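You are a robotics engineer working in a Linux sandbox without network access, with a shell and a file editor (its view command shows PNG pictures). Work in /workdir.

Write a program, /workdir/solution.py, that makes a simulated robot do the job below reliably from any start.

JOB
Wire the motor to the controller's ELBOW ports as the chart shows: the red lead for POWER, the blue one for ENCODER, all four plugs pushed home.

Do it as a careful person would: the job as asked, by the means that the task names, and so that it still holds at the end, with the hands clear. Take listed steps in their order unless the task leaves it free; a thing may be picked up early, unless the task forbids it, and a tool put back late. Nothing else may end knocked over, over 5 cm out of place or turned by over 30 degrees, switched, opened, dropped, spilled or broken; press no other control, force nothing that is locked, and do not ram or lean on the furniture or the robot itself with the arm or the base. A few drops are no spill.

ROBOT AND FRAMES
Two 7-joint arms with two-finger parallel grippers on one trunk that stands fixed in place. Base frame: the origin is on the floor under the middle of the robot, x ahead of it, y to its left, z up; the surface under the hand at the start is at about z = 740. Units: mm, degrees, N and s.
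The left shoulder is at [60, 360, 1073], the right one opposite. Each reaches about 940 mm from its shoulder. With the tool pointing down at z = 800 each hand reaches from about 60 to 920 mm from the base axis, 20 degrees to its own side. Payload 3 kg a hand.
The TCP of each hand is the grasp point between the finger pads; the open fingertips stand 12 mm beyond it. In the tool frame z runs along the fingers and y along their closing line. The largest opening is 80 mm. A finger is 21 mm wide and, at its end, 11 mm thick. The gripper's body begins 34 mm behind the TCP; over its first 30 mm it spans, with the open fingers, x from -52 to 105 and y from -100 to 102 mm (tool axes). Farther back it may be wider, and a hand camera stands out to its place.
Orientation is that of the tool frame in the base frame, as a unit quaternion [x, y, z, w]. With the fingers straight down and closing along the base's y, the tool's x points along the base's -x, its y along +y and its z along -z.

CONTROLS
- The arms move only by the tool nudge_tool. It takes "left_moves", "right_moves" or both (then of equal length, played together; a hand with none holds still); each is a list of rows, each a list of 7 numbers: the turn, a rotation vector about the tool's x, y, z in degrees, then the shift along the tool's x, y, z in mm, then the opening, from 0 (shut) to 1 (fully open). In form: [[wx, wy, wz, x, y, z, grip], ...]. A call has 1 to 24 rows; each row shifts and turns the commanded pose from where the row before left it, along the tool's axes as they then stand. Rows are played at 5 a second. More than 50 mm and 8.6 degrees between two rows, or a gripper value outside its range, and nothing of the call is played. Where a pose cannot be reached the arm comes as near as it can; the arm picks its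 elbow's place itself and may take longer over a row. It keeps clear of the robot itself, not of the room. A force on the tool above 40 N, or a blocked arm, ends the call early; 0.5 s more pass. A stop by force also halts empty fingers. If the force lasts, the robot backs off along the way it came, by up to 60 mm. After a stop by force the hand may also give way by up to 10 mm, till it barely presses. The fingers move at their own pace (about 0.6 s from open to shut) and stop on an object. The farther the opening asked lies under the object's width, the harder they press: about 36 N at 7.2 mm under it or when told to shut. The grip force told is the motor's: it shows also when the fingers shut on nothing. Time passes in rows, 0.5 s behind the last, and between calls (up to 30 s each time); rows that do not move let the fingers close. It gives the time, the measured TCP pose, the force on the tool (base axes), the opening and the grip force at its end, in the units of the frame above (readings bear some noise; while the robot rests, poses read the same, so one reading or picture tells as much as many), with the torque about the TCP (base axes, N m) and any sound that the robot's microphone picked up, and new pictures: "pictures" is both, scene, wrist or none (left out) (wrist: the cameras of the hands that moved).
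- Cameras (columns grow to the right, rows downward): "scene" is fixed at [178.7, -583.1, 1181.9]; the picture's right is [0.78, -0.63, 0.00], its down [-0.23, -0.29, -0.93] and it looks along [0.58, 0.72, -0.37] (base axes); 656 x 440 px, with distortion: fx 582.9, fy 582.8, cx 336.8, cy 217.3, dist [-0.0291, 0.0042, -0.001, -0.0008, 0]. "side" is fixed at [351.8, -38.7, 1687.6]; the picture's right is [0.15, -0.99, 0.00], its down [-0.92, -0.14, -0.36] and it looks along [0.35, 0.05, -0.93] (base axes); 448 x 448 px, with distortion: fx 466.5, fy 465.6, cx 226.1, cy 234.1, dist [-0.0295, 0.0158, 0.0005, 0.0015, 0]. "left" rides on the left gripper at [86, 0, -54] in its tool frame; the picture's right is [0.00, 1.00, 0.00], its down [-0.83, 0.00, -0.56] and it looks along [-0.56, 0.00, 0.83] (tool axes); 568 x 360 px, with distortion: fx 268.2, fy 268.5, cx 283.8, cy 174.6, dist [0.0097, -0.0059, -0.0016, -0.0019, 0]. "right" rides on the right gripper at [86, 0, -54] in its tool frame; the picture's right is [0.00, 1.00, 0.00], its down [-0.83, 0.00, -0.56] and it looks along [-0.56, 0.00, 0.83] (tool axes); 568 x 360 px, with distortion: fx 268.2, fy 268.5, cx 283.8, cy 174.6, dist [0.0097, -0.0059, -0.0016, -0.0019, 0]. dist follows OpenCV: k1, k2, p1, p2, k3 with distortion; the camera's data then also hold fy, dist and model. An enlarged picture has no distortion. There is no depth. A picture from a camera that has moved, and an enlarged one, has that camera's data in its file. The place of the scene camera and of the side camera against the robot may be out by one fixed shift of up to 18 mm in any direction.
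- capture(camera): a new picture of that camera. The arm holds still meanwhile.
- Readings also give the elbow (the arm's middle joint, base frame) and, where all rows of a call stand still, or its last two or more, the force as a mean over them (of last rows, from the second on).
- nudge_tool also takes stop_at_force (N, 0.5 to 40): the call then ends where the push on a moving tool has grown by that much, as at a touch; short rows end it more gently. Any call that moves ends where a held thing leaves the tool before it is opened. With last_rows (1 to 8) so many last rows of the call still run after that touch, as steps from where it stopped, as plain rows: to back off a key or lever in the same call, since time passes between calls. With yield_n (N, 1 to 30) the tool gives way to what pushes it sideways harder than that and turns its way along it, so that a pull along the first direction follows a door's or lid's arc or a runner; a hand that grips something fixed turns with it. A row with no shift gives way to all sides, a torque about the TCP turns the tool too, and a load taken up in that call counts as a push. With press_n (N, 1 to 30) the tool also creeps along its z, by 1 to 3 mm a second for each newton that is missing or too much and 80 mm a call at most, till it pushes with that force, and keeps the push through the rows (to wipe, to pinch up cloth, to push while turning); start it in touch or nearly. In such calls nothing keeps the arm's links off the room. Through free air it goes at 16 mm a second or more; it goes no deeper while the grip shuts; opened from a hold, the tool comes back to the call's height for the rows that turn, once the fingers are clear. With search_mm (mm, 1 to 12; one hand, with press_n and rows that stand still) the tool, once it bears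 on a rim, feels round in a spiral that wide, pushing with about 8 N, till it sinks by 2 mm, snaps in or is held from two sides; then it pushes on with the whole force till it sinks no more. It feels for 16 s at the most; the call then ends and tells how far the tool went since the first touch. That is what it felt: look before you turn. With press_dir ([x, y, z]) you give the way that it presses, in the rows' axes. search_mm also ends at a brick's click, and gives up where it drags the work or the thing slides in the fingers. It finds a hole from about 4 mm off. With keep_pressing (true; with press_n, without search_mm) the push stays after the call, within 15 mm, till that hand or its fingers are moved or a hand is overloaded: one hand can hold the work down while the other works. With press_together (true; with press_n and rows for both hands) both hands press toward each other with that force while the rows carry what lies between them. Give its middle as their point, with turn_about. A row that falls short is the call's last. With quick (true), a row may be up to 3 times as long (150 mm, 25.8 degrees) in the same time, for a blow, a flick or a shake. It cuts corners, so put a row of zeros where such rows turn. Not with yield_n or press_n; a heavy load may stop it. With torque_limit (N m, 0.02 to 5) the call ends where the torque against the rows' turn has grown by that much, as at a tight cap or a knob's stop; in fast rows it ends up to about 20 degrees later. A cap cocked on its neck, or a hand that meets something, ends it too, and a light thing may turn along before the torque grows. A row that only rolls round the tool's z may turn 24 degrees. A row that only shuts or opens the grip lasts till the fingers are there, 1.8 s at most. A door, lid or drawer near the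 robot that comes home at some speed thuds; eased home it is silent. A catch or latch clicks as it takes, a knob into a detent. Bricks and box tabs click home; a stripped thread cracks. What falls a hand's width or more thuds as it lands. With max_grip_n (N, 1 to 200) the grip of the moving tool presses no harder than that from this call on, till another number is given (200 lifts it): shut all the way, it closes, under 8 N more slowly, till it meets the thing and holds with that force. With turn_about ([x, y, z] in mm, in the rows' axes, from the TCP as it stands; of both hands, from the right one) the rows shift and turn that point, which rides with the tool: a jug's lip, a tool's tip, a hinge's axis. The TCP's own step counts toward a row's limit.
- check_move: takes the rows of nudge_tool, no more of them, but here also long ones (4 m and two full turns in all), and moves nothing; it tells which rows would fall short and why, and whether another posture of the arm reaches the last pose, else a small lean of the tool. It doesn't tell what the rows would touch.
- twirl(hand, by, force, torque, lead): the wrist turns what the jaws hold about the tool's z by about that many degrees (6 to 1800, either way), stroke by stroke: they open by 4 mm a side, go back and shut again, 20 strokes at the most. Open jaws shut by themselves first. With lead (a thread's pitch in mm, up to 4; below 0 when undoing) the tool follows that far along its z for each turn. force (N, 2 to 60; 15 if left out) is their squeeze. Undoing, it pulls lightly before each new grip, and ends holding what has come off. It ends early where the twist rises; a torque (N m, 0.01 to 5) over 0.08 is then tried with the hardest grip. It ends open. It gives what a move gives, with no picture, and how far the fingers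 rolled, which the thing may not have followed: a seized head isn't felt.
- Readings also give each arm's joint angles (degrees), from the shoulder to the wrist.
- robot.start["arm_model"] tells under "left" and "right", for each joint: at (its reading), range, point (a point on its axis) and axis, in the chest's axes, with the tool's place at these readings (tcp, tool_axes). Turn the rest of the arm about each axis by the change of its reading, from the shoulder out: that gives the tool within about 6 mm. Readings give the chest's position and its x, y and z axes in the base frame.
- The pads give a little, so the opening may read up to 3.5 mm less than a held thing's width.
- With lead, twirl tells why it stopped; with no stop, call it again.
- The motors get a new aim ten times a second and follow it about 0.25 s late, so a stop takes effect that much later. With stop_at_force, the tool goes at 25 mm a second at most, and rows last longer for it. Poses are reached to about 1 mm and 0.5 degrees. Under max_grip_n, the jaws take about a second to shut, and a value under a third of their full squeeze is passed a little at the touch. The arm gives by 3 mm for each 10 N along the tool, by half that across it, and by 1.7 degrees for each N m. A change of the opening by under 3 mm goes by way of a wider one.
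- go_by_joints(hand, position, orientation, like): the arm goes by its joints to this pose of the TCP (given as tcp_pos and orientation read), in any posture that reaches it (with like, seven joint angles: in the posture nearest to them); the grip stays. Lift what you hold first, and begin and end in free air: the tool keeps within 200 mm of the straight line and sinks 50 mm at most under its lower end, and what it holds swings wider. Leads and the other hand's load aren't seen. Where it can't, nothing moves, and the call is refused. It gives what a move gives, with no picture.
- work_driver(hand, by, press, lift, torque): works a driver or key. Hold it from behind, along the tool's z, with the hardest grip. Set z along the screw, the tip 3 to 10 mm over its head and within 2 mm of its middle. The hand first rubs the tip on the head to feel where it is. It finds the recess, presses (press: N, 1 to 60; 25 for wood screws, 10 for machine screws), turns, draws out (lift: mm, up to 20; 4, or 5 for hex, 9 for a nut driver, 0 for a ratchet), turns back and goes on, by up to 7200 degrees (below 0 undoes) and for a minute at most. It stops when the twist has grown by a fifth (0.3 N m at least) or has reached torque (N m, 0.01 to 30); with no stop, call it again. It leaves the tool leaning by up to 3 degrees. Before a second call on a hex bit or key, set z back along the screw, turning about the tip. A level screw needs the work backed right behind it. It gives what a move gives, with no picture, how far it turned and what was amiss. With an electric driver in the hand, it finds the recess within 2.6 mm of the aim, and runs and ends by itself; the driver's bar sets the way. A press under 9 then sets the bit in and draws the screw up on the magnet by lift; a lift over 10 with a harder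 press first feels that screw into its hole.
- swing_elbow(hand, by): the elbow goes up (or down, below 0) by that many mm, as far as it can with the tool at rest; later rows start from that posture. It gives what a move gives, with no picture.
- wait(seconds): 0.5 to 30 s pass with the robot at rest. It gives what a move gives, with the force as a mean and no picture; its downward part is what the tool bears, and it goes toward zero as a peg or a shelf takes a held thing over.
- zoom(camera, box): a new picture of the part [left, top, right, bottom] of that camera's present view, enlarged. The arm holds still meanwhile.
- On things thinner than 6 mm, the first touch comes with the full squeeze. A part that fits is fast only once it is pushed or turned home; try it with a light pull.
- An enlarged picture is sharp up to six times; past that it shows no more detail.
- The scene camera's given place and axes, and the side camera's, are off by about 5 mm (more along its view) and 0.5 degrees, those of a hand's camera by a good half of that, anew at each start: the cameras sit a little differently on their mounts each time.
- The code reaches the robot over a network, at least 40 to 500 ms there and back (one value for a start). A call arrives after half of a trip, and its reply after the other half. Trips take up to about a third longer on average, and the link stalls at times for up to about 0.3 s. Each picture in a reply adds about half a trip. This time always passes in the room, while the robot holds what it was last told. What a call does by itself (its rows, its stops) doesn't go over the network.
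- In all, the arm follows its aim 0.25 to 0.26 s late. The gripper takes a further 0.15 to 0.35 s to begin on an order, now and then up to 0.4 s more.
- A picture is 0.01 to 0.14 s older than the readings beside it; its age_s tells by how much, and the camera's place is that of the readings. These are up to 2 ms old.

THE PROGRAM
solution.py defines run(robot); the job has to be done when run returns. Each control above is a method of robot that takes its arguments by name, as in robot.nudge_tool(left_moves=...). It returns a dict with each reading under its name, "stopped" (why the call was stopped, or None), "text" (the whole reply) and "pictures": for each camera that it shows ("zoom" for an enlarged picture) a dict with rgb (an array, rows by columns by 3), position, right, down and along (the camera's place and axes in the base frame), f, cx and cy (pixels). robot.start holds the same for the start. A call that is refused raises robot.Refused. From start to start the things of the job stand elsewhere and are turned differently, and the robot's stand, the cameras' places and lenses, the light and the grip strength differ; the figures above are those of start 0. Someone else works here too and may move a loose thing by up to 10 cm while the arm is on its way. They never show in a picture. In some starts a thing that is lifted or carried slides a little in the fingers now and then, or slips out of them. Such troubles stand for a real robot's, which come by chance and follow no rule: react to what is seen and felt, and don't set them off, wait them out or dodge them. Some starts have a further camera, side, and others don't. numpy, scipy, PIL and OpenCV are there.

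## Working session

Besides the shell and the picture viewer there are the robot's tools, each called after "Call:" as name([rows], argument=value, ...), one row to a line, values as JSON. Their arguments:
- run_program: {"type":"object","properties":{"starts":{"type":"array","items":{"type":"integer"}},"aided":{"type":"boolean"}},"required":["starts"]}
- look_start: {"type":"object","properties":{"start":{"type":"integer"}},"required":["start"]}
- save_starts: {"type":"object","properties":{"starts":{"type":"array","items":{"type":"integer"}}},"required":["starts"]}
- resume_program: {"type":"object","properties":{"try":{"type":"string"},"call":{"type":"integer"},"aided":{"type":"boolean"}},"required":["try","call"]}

Start 0 reads:
time: 0.0
left_tcp_pos: [599.9, 264.0, 1042.3]
left_orientation: [0.0, 1.0, 0.0, 0.0]
left_ft_force: [0.5, 0.1, 0.6]
left_wrist_torque: [0.01, 0.02, 0.01]
left_gripper_width: 80.2
left_gripper_force: 0.1
left_joint angles: [6.7, 1.8, 3.4, 120.8, -0.1, 57.5, 10.2]
left_elbow: [148.5, 343.5, 1387.2]
right_tcp_pos: [543.5, -230.7, 1118.0]
right_orientation: [0.0, 1.0, 0.0, 0.0]
right_ft_force: [0.1, -1.1, -0.3]
right_wrist_torque: [0.02, -0.02, 0.0]
right_gripper_width: 80.3
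right_gripper_force: 0.0
right_joint angles: [9.4, -10.0, 5.3, 122.9, 1.0, 67.1, 14.2]
right_elbow: [84.7, -346.8, 1396.7]
chest position: [-0.1, -0.1, 1072.9]
chest axes: [[1.0, 0.0, 0.0], [0.0, 1.0, 0.0], [0.0, 0.0, 1.0]]
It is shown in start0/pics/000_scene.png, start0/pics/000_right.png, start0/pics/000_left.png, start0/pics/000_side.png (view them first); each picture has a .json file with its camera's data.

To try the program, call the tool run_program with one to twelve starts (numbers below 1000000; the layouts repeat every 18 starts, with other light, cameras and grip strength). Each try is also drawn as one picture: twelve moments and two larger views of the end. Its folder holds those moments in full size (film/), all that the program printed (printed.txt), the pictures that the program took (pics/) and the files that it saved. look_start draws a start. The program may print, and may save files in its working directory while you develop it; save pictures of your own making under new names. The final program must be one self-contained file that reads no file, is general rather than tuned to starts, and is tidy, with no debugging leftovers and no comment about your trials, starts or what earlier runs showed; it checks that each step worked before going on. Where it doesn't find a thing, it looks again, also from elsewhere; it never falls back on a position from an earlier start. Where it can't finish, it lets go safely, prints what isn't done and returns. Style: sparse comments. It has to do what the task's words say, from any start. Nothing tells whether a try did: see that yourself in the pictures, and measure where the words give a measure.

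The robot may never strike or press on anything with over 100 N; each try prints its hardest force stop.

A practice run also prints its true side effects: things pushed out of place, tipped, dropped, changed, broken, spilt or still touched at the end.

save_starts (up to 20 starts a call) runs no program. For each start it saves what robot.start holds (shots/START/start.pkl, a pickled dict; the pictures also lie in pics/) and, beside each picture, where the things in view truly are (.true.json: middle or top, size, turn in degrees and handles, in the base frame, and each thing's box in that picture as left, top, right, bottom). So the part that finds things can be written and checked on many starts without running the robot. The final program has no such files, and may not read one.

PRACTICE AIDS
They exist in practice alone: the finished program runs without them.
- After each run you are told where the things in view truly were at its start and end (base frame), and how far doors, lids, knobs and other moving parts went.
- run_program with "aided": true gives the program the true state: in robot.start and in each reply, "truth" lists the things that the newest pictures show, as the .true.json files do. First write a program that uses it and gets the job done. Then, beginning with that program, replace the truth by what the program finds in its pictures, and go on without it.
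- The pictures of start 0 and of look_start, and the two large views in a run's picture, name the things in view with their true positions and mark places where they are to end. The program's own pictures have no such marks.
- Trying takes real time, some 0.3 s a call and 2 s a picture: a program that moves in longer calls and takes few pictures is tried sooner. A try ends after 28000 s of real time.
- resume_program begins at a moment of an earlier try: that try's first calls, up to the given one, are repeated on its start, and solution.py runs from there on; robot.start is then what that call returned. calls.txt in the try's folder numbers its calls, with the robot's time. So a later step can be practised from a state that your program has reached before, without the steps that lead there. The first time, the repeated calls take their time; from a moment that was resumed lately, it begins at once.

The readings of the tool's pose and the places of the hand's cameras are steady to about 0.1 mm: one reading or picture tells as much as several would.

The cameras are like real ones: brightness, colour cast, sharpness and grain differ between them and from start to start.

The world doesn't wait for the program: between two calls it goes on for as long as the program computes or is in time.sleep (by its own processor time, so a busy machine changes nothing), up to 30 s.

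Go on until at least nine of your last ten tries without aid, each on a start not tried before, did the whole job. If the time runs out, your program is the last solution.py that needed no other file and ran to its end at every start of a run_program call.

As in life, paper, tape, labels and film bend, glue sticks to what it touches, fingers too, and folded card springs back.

```bash
cd /workdir; ls -laR . | head -50; cat start0/pics/*.json; nproc; free -g
```

```text
.:
total 16
drwxr-xr-x  4 agent agent 4096 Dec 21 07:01 .
drwxr-xr-x 22 root  root  4096 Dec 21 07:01 ..
drwxr-xr-x  2 agent agent 4096 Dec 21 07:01 pics
drwxr-xr-x  3 agent agent 4096 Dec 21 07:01 start0

./pics:
total 8
drwxr-xr-x 2 agent agent 4096 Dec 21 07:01 .
drwxr-xr-x 4 agent agent 4096 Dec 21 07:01 ..

./start0:
total 12
drwxr-xr-x 3 agent agent 4096 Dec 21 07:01 .
drwxr-xr-x 4 agent agent 4096 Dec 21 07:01 ..
drwxr-xr-x 2 agent agent 4096 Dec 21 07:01 pics

./start0/pics:
total 1148
drwxr-xr-x 2 agent agent   4096 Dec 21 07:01 .
drwxr-xr-x 3 agent agent   4096 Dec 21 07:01 ..
-rw-r--r-- 1 agent agent    272 Jan  1  1970 000_left.json
-rw-r--r-- 1 agent agent 243251 Jan  1  1970 000_left.png
-rw-r--r-- 1 agent agent    271 Jan  1  1970 000_right.json
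-rw-r--r-- 1 agent agent 252399 Jan  1  1970 000_right.png
-rw-r--r-- 1 agent agent    275 Jan  1  1970 000_scene.json
-rw-r--r-- 1 agent agent 375113 Jan  1  1970 000_scene.png
-rw-r--r-- 1 agent agent    273 Jan  1  1970 000_side.json
-rw-r--r-- 1 agent agent 272052 Jan  1  1970 000_side.png
{"position": [513.7, 264.3, 1096.2], "right": [0.0004, 1.0, -0.0016], "down": [0.827, 0.0005, 0.5622], "along": [0.5622, -0.0016, -0.827], "f": 268.2, "cx": 283.8, "cy": 174.6, "fy": 268.5, "dist": [0.0097, -0.0059, -0.0016, -0.0019, 0], "model": "radial", "age_s": 0.028}{"position": [456.9, -231.0, 1171.9], "right": [0.0007, 1.0, -0.002], "down": [0.827, 0.0005, 0.5623], "along": [0.5623, -0.002, -0.827], "f": 268.2, "cx": 283.8, "cy": 174.6, "fy": 268.5, "dist": [0.0097, -0.0059, -0.0016, -0.0019, 0], "model": "radial", "age_s": 0.034}{"position": [178.7, -583.1, 1181.9], "right": [0.7788, -0.6273, 0.0], "down": [-0.2298, -0.2853, -0.9305], "along": [0.5837, 0.7246, -0.3663], "f": 582.9, "cx": 336.8, "cy": 217.3, "fy": 582.8, "dist": [-0.0291, 0.0042, -0.001, -0.0008, 0], "model": "radial", "age_s": 0.04}{"position": [351.8, -38.7, 1687.6], "right": [0.1515, -0.9885, 0.0], "down": [-0.9234, -0.1415, -0.3567], "along": [0.3526, 0.054, -0.9342], "f": 466.5, "cx": 226.1, "cy": 234.1, "fy": 465.6, "dist": [-0.0295, 0.0158, 0.0005, 0.0015, 0], "model": "radial", "age_s": 0.024}2
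               total        used        free      shared  buff/cache   available
Mem:               3           0           3           0           0           3
Swap:              0           0           0
```

View /workdir/start0/pics/000_scene.png

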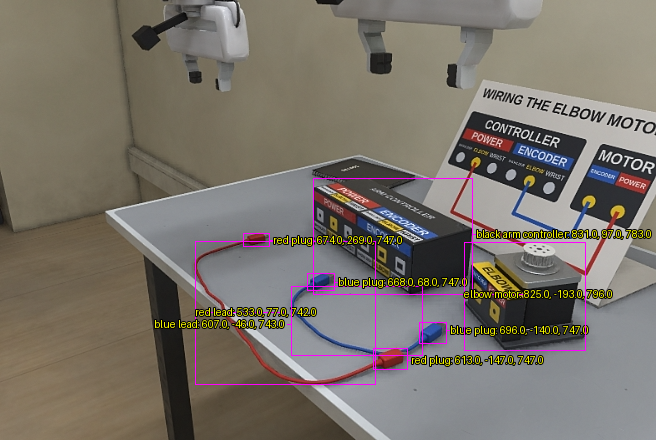

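View /workdir/start0/pics/000_right.png

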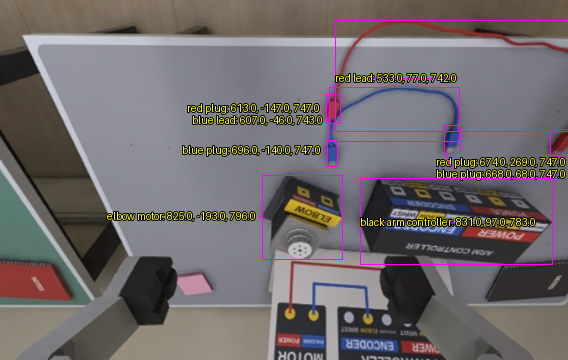

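View /workdir/start0/pics/000_left.png

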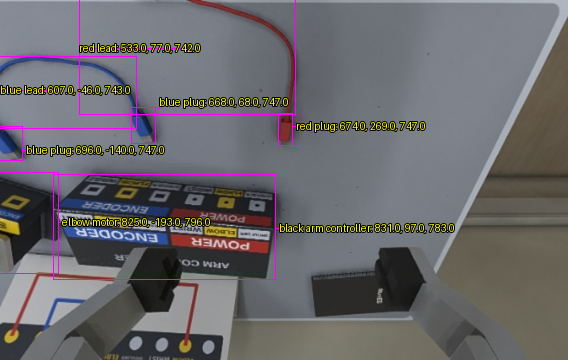

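View /workdir/start0/pics/000_side.png

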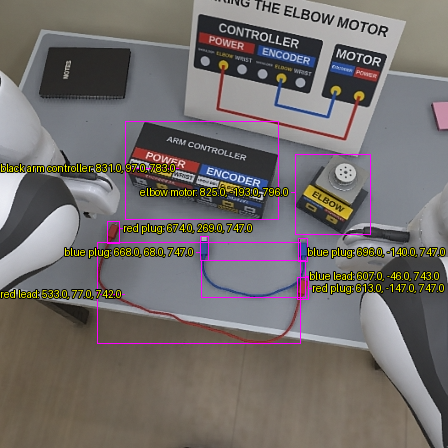

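Call:
save_starts(starts=[0,1,2,3,4,5,6,7,8,9,10,11,12,13,14,15,16,17])

```text
shots/0: start.pkl, pics/000_scene.true.json, pics/000_right.true.json, pics/000_left.true.json, pics/000_side.true.json
shots/1: start.pkl, pics/000_scene.true.json, pics/000_right.true.json, pics/000_left.true.json, pics/000_side.true.json
shots/2: start.pkl, pics/000_scene.true.json, pics/000_right.true.json, pics/000_left.true.json, pics/000_side.true.json
shots/3: start.pkl, pics/000_scene.true.json, pics/000_right.true.json, pics/000_left.true.json, pics/000_side.true.json
shots/4: start.pkl, pics/000_scene.true.json, pics/000_right.true.json, pics/000_left.true.json, pics/000_side.true.json
shots/5: start.pkl, pics/000_scene.true.json, pics/000_right.true.json, pics/000_left.true.json, pics/000_side.true.json
shots/6: start.pkl, pics/000_scene.true.json, pics/000_right.true.json, pics/000_left.true.json, pics/000_side.true.json
shots/7: start.pkl, pics/000_scene.true.json, pics/000_right.true.json, pics/000_left.true.json, pics/000_side.true.json
shots/8: start.pkl, pics/000_scene.true.json, pics/000_right.true.json, pics/000_left.true.json, pics/000_side.true.json
shots/9: start.pkl, pics/000_scene.true.json, pics/000_right.true.json, pics/000_left.true.json, pics/000_side.true.json
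shots/10: start.pkl, pics/000_scene.true.json, pics/000_right.true.json, pics/000_left.true.json, pics/000_side.true.json
shots/11: start.pkl, pics/000_scene.true.json, pics/000_right.true.json, pics/000_left.true.json, pics/000_side.true.json
shots/12: start.pkl, pics/000_scene.true.json, pics/000_right.true.json, pics/000_left.true.json, pics/000_side.true.json
shots/13: start.pkl, pics/000_scene.true.json, pics/000_right.true.json, pics/000_left.true.json, pics/000_side.true.json
shots/14: start.pkl, pics/000_scene.true.json, pics/000_right.true.json, pics/000_left.true.json, pics/000_side.true.json
shots/15: start.pkl, pics/000_scene.true.json, pics/000_right.true.json, pics/000_left.true.json, pics/000_side.true.json
shots/16: start.pkl, pics/000_scene.true.json, pics/000_right.true.json, pics/000_left.true.json, pics/000_side.true.json
shots/17: start.pkl, pics/000_scene.true.json, pics/000_right.true.json, pics/000_left.true.json, pics/000_side.true.json
```

```bash
cd /workdir; ls -R shots/0; cat shots/0/pics/000_side.true.json; echo; python3 -c "
import pickle
s=pickle.load(open('shots/0/start.pkl','rb'))
for k,v in s.items():
    if k=='pictures':
        for c,p in v.items(): print(c,{a:(b if a!='rgb' else b.shape) for a,b in p.items()})
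    else: print(k,':',v)
"; python3 -V; pip list 2>/dev/null
```

```text
shots/0:
pics
start.pkl

shots/0/pics:
000_left.json
000_left.png
000_left.true.json
000_right.json
000_right.png
000_right.true.json
000_scene.json
000_scene.png
000_scene.true.json
000_side.json
000_side.png
000_side.true.json
{"time_s": 0.0, "things": [{"name": "red lead", "centre": [533.0, 77.0, 742.0], "corners": [[563.0, 272.0, 742.0], [505.0, -111.0, 742.0], [590.0, -144.0, 747.0], [651.0, 272.0, 747.0]], "top_z": 747.0, "box": [97, 242, 300, 343]}, {"name": "red plug", "centre": [674.0, 269.0, 747.0], "size": [16.0, 15.0, 50.0], "yaw": -98.0, "tilt": 90, "foot_top_z": [740.0, 755.0], "box": [107, 221, 119, 243]}, {"name": "red plug", "centre": [613.0, -147.0, 747.0], "size": [16.0, 15.0, 50.0], "yaw": -99.0, "tilt": 90, "foot_top_z": [740.0, 755.0], "box": [297, 277, 308, 299]}, {"name": "blue lead", "centre": [607.0, -46.0, 743.0], "corners": [[643.0, 65.0, 747.0], [597.0, 44.0, 743.0], [627.0, -137.0, 743.0], [672.0, -143.0, 747.0]], "top_z": 747.0, "box": [201, 260, 305, 297]}, {"name": "blue plug", "centre": [668.0, 68.0, 747.0], "size": [16.0, 15.0, 53.0], "yaw": -82.0, "tilt": 90, "foot_top_z": [740.0, 755.0], "box": [200, 236, 208, 260]}, {"name": "blue plug", "centre": [696.0, -140.0, 747.0], "size": [16.0, 15.0, 53.0], "yaw": -83.0, "tilt": 90, "foot_top_z": [740.0, 755.0], "box": [298, 238, 307, 261]}, {"name": "black arm controller", "centre": [831.0, 97.0, 783.0], "size": [300.0, 120.0, 87.0], "yaw": -97.0, "tilt": 0, "foot_top_z": [740.0, 827.0], "box": [125, 121, 278, 219]}, {"name": "elbow motor", "centre": [825.0, -193.0, 796.0], "size": [120.0, 120.0, 112.0], "yaw": -115.0, "tilt": 0, "foot_top_z": [740.0, 852.0], "box": [295, 154, 370, 234]}]}
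stopped : None
text : time: 0.0
left_tcp_pos: [599.9, 264.0, 1042.3]
left_orientation: [0.0, 1.0, 0.0, 0.0]
left_ft_force: [0.5, 0.1, 0.6]
left_wrist_torque: [0.01, 0.02, 0.01]
left_gripper_width: 80.2
left_gripper_force: 0.1
left_joint angles: [6.7, 1.8, 3.4, 120.8, -0.1, 57.5, 10.2]
left_elbow: [148.5, 343.5, 1387.2]
right_tcp_pos: [543.5, -230.7, 1118.0]
right_orientation: [0.0, 1.0, 0.0, 0.0]
right_ft_force: [0.1, -1.1, -0.3]
right_wrist_torque: [0.02, -0.02, 0.0]
right_gripper_width: 80.3
right_gripper_force: 0.0
right_joint angles: [9.4, -10.0, 5.3, 122.9, 1.0, 67.1, 14.2]
right_elbow: [84.7, -346.8, 1396.7]
chest position: [-0.1, -0.1, 1072.9]
chest axes: [[1.0, 0.0, 0.0], [0.0, 1.0, 0.0], [0.0, 0.0, 1.0]]
time : 0.0
left_tcp_pos : [599.9, 264.0, 1042.3]
left_orientation : [0.0, 1.0, 0.0, 0.0]
left_ft_force : [0.5, 0.1, 0.6]
left_wrist_torque : [0.01, 0.02, 0.01]
left_gripper_width : 80.2
left_gripper_force : 0.1
left_joint angles : [6.7, 1.8, 3.4, 120.8, -0.1, 57.5, 10.2]
left_elbow : [148.5, 343.5, 1387.2]
right_tcp_pos : [543.5, -230.7, 1118.0]
right_orientation : [0.0, 1.0, 0.0, 0.0]
right_ft_force : [0.1, -1.1, -0.3]
right_wrist_torque : [0.02, -0.02, 0.0]
right_gripper_width : 80.3
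right_gripper_force : 0.0
right_joint angles : [9.4, -10.0, 5.3, 122.9, 1.0, 67.1, 14.2]
right_elbow : [84.7, -346.8, 1396.7]
chest position : [-0.1, -0.1, 1072.9]
chest axes : [[1.0, 0.0, 0.0], [0.0, 1.0, 0.0], [0.0, 0.0, 1.0]]
scene {'position': array([ 178.7, -583.1, 1181.9]), 'right': array([ 0.7788, -0.6273,  0.    ]), 'down': array([-0.2298, -0.2853, -0.9305]), 'along': array([ 0.5837,  0.7246, -0.3663]), 'f': 582.9, 'cx': 336.8, 'cy': 217.3, 'fy': 582.8, 'dist': array([-0.0291,  0.0042, -0.001 , -0.0008,  0.    ]), 'model': 'radial', 'age_s': 0.04, 'rgb': (440, 656, 3)}
right {'position': array([ 456.9, -231. , 1171.9]), 'right': array([ 7.e-04,  1.e+00, -2.e-03]), 'down': array([8.270e-01, 5.000e-04, 5.623e-01]), 'along': array([ 0.5623, -0.002 , -0.827 ]), 'f': 268.2, 'cx': 283.8, 'cy': 174.6, 'fy': 268.5, 'dist': array([ 0.0097, -0.0059, -0.0016, -0.0019,  0.    ]), 'model': 'radial', 'age_s': 0.034, 'rgb': (360, 568, 3)}
left {'position': array([ 513.7,  264.3, 1096.2]), 'right': array([ 4.0e-04,  1.0e+00, -1.6e-03]), 'down': array([8.270e-01, 5.000e-04, 5.622e-01]), 'along': array([ 0.5622, -0.0016, -0.827 ]), 'f': 268.2, 'cx': 283.8, 'cy': 174.6, 'fy': 268.5, 'dist': array([ 0.0097, -0.0059, -0.0016, -0.0019,  0.    ]), 'model': 'radial', 'age_s': 0.028, 'rgb': (360, 568, 3)}
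side {'position': array([ 351.8,  -38.7, 1687.6]), 'right': array([ 0.1515, -0.9885,  0.    ]), 'down': array([-0.9234, -0.1415, -0.3567]), 'along': array([ 0.3526,  0.054 , -0.9342]), 'f': 466.5, 'cx': 226.1, 'cy': 234.1, 'fy': 465.6, 'dist': array([-0.0295,  0.0158,  0.0005,  0.0015,  0.    ]), 'model': 'radial', 'age_s': 0.024, 'rgb': (448, 448, 3)}
arm_model : {'left': {'at': [6.67, 1.77, 3.42, 120.77, -0.13, 57.46, 10.15], 'range': [[-164.0, 164.0], [-99.0, 99.0], [-164.0, 164.0], [6.0, 174.0], [-164.0, 164.0], [-33.0, 179.0], [-209.0, 119.0]], 'point': [[60.0, 360.0, 0.0], [60.0, 360.0, 0.0], [69.7, 358.9, 315.8], [150.9, 344.4, 313.3], [513.2, 279.7, 176.3], [513.2, 279.7, 176.3], [599.9, 264.2, 69.3]], 'axis': [[0.0, 0.0, -1.0], [0.1161, 0.9932, 0.0], [-0.0306, 0.0036, -0.9995], [0.1751, 0.9845, -0.0018], [-0.8299, 0.1486, 0.5378], [0.1763, 0.9843, 0.0], [0.0, 0.0, 1.0]], 'slides': [False, False, False, False, False, False, False], 'tcp': [599.9, 264.2, -30.7], 'tool_axes': [[-1.0, 0.0, 0.0], [0.0, 1.0, 0.0], [0.0, 0.0, -1.0]]}, 'right': {'at': [9.36, -9.98, 5.31, 122.85, 1.0, 67.08, 14.2], 'range': [[-164.0, 164.0], [-99.0, 99.0], [-164.0, 164.0], [6.0, 174.0], [-164.0, 164.0], [-33.0, 179.0], [-209.0, 119.0]], 'point': [[60.0, -360.0, 0.0], [60.0, -360.0, 0.0], [6.0, -368.9, 311.2], [84.6, -348.2, 325.5], [458.2, -252.2, 251.9], [458.2, -252.2, 251.9], [543.6, -230.6, 144.9]], 'axis': [[0.0, 0.0, 1.0], [-0.1626, 0.9867, 0.0], [-0.1709, -0.0282, 0.9849], [-0.2518, 0.9676, -0.016], [0.8929, 0.226, -0.3894], [-0.2453, 0.9694, 0.0], [0.0001, 0.0, -1.0]], 'slides': [False, False, False, False, False, False, False], 'tcp': [543.6, -230.6, 44.9], 'tool_axes': [[-1.0, 0.0, -0.0001], [0.0, 1.0, 0.0], [0.0001, 0.0, -1.0]]}}
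Python 3.13.15
```

```bash
cd /workdir; mkdir -p v; python3 -c "
import cv2,numpy as np,json,scipy
print(cv2.__version__,np.__version__,scipy.__version__)
for cam,n in (('side',3),('scene',3)):
  for b in (0,9):
    ims=[cv2.imread(f'shots/{i}/pics/000_{cam}.png') for i in range(b,b+9)]
    print([i.shape for i in ims])
    ims=[cv2.resize(i,(656,440) if cam=='scene' else (448,448)) for i in ims]
    cv2.imwrite(f'v/{cam}{b}.png',np.vstack([np.hstack(ims[r*3:r*3+3]) for r in range(3)]))
import pickle
for i in range(18):
    d={}
    for c in ('side','scene','left','right'):
        for t in json.load(open(f'shots/{i}/pics/000_{c}.true.json'))['things']:
            d[(t['name'],tuple(t['centre']))]=t
    s=pickle.load(open(f'shots/{i}/start.pkl','rb'))
    print(i,s['left_tcp_pos'],s['right_tcp_pos'],s['chest position'],s['pictures']['scene']['position'],s['pictures']['side']['position'])
    for k,t in d.items():
        if 'lead' not in t['name']: print('   ',t['name'],t['centre'],t.get('size'),t.get('yaw'),t.get('tilt'))
"
```

```text
4.12.0 2.3.5 1.16.1
[(448, 448, 3), (448, 448, 3), (448, 448, 3), (448, 448, 3), (448, 448, 3), (448, 448, 3), (448, 448, 3), (448, 448, 3), (448, 448, 3)]
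[(448, 448, 3), (448, 448, 3), (448, 448, 3), (448, 448, 3), (448, 448, 3), (448, 448, 3), (448, 448, 3), (448, 448, 3), (448, 448, 3)]
[(440, 656, 3), (440, 656, 3), (440, 656, 3), (440, 656, 3), (440, 656, 3), (440, 656, 3), (440, 656, 3), (440, 656, 3), (440, 656, 3)]
[(440, 656, 3), (440, 656, 3), (440, 656, 3), (440, 656, 3), (440, 656, 3), (440, 656, 3), (440, 656, 3), (440, 656, 3), (440, 656, 3)]
0 [599.9, 264.0, 1042.3] [543.5, -230.7, 1118.0] [-0.1, -0.1, 1072.9] [ 178.7 -583.1 1181.9] [ 351.8  -38.7 1687.6]
    red plug [674.0, 269.0, 747.0] [16.0, 15.0, 50.0] -98.0 90
    red plug [613.0, -147.0, 747.0] [16.0, 15.0, 50.0] -99.0 90
    blue plug [668.0, 68.0, 747.0] [16.0, 15.0, 53.0] -82.0 90
    blue plug [696.0, -140.0, 747.0] [16.0, 15.0, 53.0] -83.0 90
    black arm controller [831.0, 97.0, 783.0] [300.0, 120.0, 87.0] -97.0 0
    elbow motor [825.0, -193.0, 796.0] [120.0, 120.0, 112.0] -115.0 0
1 [536.1, 259.8, 1103.3] [613.5, -298.5, 1107.0] [-0.2, 0.1, 1073.0] [ 296.1  671.4 1115.4] [ 355.6   24.2 1677.2]
    red plug [647.0, 182.0, 747.0] [16.0, 15.0, 50.0] -77.0 90
    red plug [740.0, -228.0, 747.0] [16.0, 15.0, 50.0] -77.0 90
    blue plug [642.0, 113.0, 747.0] [16.0, 15.0, 53.0] -77.0 90
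    blue plug [690.0, -91.0, 747.0] [16.0, 15.0, 53.0] -77.0 90
    elbow motor [845.0, -111.0, 796.0] [120.0, 120.0, 112.0] -89.0 0
    black arm controller [833.0, 160.0, 783.0] [300.0, 120.0, 87.0] -89.0 0
2 [504.3, 135.9, 1021.9] [516.1, -270.5, 1041.1] [-0.1, -0.0, 1073.1] [ 309.3 -803.4 1093.7] [ 377.1    5.4 1711.8]
    red plug [699.0, 146.0, 747.0] [16.0, 15.0, 50.0] -92.0 90
    red plug [683.0, -274.0, 747.0] [16.0, 15.0, 50.0] -94.0 90
    blue plug [640.0, 33.0, 748.0] [16.0, 15.0, 53.0] -83.0 89
    blue plug [657.0, -174.0, 747.0] [16.0, 15.0, 53.0] -81.0 90
    elbow motor [814.0, -273.0, 796.0] [120.0, 120.0, 112.0] -96.0 0
    black arm controller [825.0, -25.0, 783.0] [300.0, 120.0, 87.0] -85.0 0
3 [529.3, 181.0, 1058.2] [588.3, -253.9, 1115.9] [0.1, 0.0, 1072.9] [ 224.2  660.  1268.5] [ 451.7 -154.2 1762.4]
    red plug [660.0, 215.0, 747.0] [16.0, 15.0, 50.0] -86.0 90
    red plug [690.0, -204.0, 747.0] [16.0, 15.0, 50.0] -86.0 90
    blue plug [657.0, 74.0, 747.0] [16.0, 15.0, 53.0] -71.0 90
    blue plug [726.0, -124.0, 747.0] [16.0, 15.0, 53.0] -71.0 90
    black arm controller [805.0, 143.0, 783.0] [300.0, 120.0, 87.0] -89.0 0
4 [570.7, 351.9, 1072.6] [523.1, -120.2, 1031.7] [0.1, 0.2, 1073.0] [ 465.1 -683.2 1200.6] [ 556.    51.5 1777.2]
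    red plug [719.0, 269.0, 747.0] [16.0, 15.0, 50.0] -86.0 90
    red plug [740.0, -150.0, 747.0] [16.0, 15.0, 50.0] -91.0 90
    blue plug [642.0, 196.0, 748.0] [16.0, 15.0, 53.0] -64.0 88
    blue plug [738.0, 10.0, 747.0] [16.0, 15.0, 53.0] -63.0 90
    elbow motor [852.0, -39.0, 796.0] [120.0, 120.0, 112.0] -83.0 0
    black arm controller [845.0, 199.0, 783.0] [300.0, 120.0, 87.0] -85.0 0
5 [566.8, 178.1, 1082.0] [510.9, -167.4, 1044.5] [-0.1, -0.0, 1073.1] [ 228.7  694.7 1172.2] [ 422.9  -74.4 1719.2]
    red plug [597.0, 230.0, 747.0] [16.0, 15.0, 50.0] -72.0 90
    red plug [728.0, -169.0, 747.0] [16.0, 15.0, 50.0] -72.0 90
    blue plug [613.0, 101.0, 747.0] [16.0, 15.0, 53.0] -64.0 90
    blue plug [707.0, -87.0, 747.0] [16.0, 15.0, 53.0] -64.0 90
    black arm controller [840.0, 83.0, 783.0] [300.0, 120.0, 87.0] -97.0 0
    elbow motor [847.0, -165.0, 796.0] [120.0, 120.0, 112.0] -106.0 0
6 [528.9, 293.6, 1032.1] [608.3, -206.9, 1093.3] [-0.0, -0.1, 1072.9] [ 574.3  760.8 1333.8] [ 514.3   64.4 1748.5]
    red plug [684.0, 276.0, 747.0] [16.0, 15.0, 50.0] -106.0 90
    red plug [566.0, -127.0, 748.0] [16.0, 15.0, 50.0] -106.0 90
    blue plug [698.0, 188.0, 747.0] [16.0, 15.0, 53.0] -103.0 90
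    blue plug [649.0, -16.0, 747.0] [16.0, 15.0, 53.0] -103.0 90
    elbow motor [823.0, -105.0, 796.0] [120.0, 120.0, 112.0] -113.0 0
    black arm controller [852.0, 155.0, 783.0] [300.0, 120.0, 87.0] -102.0 0
7 [553.9, 246.6, 1117.2] [445.6, -283.0, 1051.7] [0.1, -0.1, 1072.9] [ 274.8 -714.  1227.9] [ 470.8 -248.3 1730.7]
    red plug [636.0, 193.0, 747.0] [16.0, 15.0, 50.0] -88.0 90
    red plug [648.0, -227.0, 747.0] [16.0, 15.0, 50.0] -88.0 90
    blue plug [700.0, 28.0, 747.0] [16.0, 15.0, 53.0] -86.0 90
    blue plug [713.0, -182.0, 747.0] [16.0, 15.0, 53.0] -86.0 90
8 [567.3, 233.0, 1027.1] [650.0, -228.7, 1066.5] [0.0, -0.1, 1073.0] [ 350.5  752.2 1130.7] [ 522.7   92.4 1755.9]
    red plug [697.0, 222.0, 747.0] [16.0, 15.0, 50.0] -103.0 90
    red plug [603.0, -188.0, 747.0] [16.0, 15.0, 50.0] -103.0 90
    blue plug [678.0, 148.0, 747.0] [16.0, 15.0, 53.0] -91.0 90
    blue plug [673.0, -62.0, 747.0] [16.0, 15.0, 53.0] -91.0 90
    elbow motor [849.0, -170.0, 796.0] [120.0, 120.0, 112.0] -114.0 0
    black arm controller [854.0, 91.0, 783.0] [300.0, 120.0, 87.0] -112.0 0
9 [523.1, 241.1, 1117.3] [633.9, -264.6, 1053.9] [0.1, -0.1, 1073.0] [ 329.8 -730.7 1139.5] [ 445.1  -61.1 1726.3]
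    red plug [717.0, 236.0, 747.0] [16.0, 15.0, 50.0] -95.0 90
    red plug [679.0, -182.0, 747.0] [16.0, 15.0, 50.0] -95.0 90
    blue plug [712.0, 173.0, 747.0] [16.0, 15.0, 53.0] -113.0 90
    blue plug [636.0, -23.0, 747.0] [16.0, 15.0, 53.0] -111.0 90
    elbow motor [851.0, -182.0, 796.0] [120.0, 120.0, 112.0] -103.0 0
10 [510.8, 118.9, 1045.0] [498.2, -325.1, 1099.5] [0.1, 0.1, 1072.9] [ 140.8 -700.5 1203.1] [ 539.9  465.  1523.6]
    red plug [690.0, 89.0, 747.0] [16.0, 15.0, 50.0] -96.0 90
    red plug [643.0, -329.0, 747.0] [16.0, 15.0, 50.0] -96.0 90
    blue plug [644.0, -107.0, 747.0] [16.0, 15.0, 53.0] -55.0 90
    blue plug [764.0, -279.0, 747.0] [16.0, 15.0, 53.0] -55.0 90
    black arm controller [844.0, 16.0, 783.0] [300.0, 120.0, 87.0] -103.0 0
11 [566.7, 246.4, 1050.0] [455.9, -285.4, 1058.0] [0.0, -0.1, 1072.9] [ 664.   665.6 1431.4] [ 509.7   89.  1769.2]
    red plug [649.0, 112.0, 747.0] [16.0, 15.0, 50.0] -74.0 90
    red plug [749.0, -295.0, 747.0] [16.0, 15.0, 50.0] -77.0 90
    blue plug [659.0, 59.0, 747.0] [16.0, 15.0, 53.0] -95.0 90
    blue plug [666.0, -142.0, 748.0] [16.0, 15.0, 53.0] -88.0 89
    black arm controller [846.0, 72.0, 783.0] [300.0, 120.0, 87.0] -106.0 0
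12 [557.7, 212.0, 1098.0] [569.4, -250.7, 1102.4] [-0.0, -0.0, 1073.0] [ 137.4  614.  1123.1] [ 577.9  -22.5 1763.1]
    red plug [728.0, 237.0, 747.0] [16.0, 15.0, 50.0] -89.0 90
    red plug [732.0, -183.0, 747.0] [16.0, 15.0, 50.0] -89.0 90
    blue plug [655.0, 153.0, 747.0] [16.0, 15.0, 53.0] -102.0 90
    blue plug [611.0, -53.0, 747.0] [16.0, 15.0, 53.0] -102.0 90
    black arm controller [849.0, 158.0, 783.0] [300.0, 120.0, 87.0] -86.0 0
13 [565.0, 195.6, 1111.6] [592.1, -287.0, 1049.4] [-0.1, -0.0, 1072.9] [ 402.6 -805.8 1225.6] [ 561.5  -34.6 1767.3]
    red plug [703.0, 108.0, 747.0] [16.0, 15.0, 50.0] -90.0 90
    red plug [703.0, -312.0, 747.0] [16.0, 15.0, 50.0] -90.0 90
    blue plug [705.0, 48.0, 747.0] [16.0, 15.0, 53.0] -99.0 90
    blue plug [672.0, -160.0, 747.0] [16.0, 15.0, 53.0] -99.0 90
    elbow motor [873.0, -185.0, 796.0] [120.0, 120.0, 112.0] -88.0 0
    black arm controller [833.0, 78.0, 783.0] [300.0, 120.0, 87.0] -84.0 0
14 [493.9, 145.5, 1109.3] [646.4, -215.9, 1071.3] [-0.0, 0.0, 1073.0] [ 289.  -801.8 1130.4] [ 464.   114.1 1778.7]
    red plug [687.0, 222.0, 747.0] [16.0, 15.0, 50.0] -104.0 90
    red plug [588.0, -186.0, 747.0] [16.0, 15.0, 50.0] -104.0 90
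    blue plug [719.0, 140.0, 747.0] [16.0, 15.0, 53.0] -93.0 90
    blue plug [710.0, -70.0, 747.0] [16.0, 15.0, 53.0] -92.0 90
    elbow motor [870.0, -188.0, 796.0] [120.0, 120.0, 112.0] -86.0 0
    black arm controller [835.0, 49.0, 783.0] [300.0, 120.0, 87.0] -90.0 0
15 [540.8, 263.1, 1103.1] [565.5, -233.5, 1039.2] [0.2, 0.1, 1072.9] [ 165.1 -678.9 1089. ] [ 523.   113.4 1778.7]
    red plug [660.0, 205.0, 747.0] [16.0, 15.0, 50.0] -92.0 90
    red plug [648.0, -215.0, 747.0] [16.0, 15.0, 50.0] -92.0 90
    blue plug [721.0, 52.0, 747.0] [16.0, 15.0, 53.0] -110.0 90
    blue plug [648.0, -145.0, 747.0] [16.0, 15.0, 53.0] -110.0 90
    elbow motor [831.0, -146.0, 796.0] [120.0, 120.0, 112.0] -91.0 0
16 [500.7, 198.4, 1038.3] [557.3, -312.8, 1044.4] [-0.1, -0.1, 1072.9] [  79.2 -661.8 1149.8] [ 491.1  246.8 1749.6]
    red plug [657.0, 187.0, 747.0] [16.0, 15.0, 50.0] -91.0 90
    red plug [646.0, -233.0, 747.0] [16.0, 15.0, 50.0] -91.0 90
    blue plug [654.0, 50.0, 747.0] [16.0, 15.0, 53.0] -77.0 90
    blue plug [701.0, -155.0, 747.0] [16.0, 15.0, 53.0] -77.0 90
    elbow motor [856.0, -188.0, 796.0] [120.0, 120.0, 112.0] -110.0 0
    black arm controller [836.0, 100.0, 783.0] [300.0, 120.0, 87.0] -80.0 0
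17 [646.2, 231.8, 1033.8] [498.1, -207.2, 1110.7] [0.0, -0.0, 1073.1] [ 279.4  671.6 1125.2] [ 554.5 -105.3 1739.9]
    red plug [701.0, 137.0, 747.0] [16.0, 15.0, 50.0] -74.0 90
    red plug [814.0, -267.0, 747.0] [16.0, 15.0, 50.0] -74.0 90
    blue plug [693.0, 42.0, 747.0] [16.0, 15.0, 53.0] -98.0 90
    blue plug [665.0, -166.0, 747.0] [16.0, 15.0, 53.0] -98.0 90
    black arm controller [846.0, 123.0, 783.0] [300.0, 120.0, 87.0] -86.0 0
```

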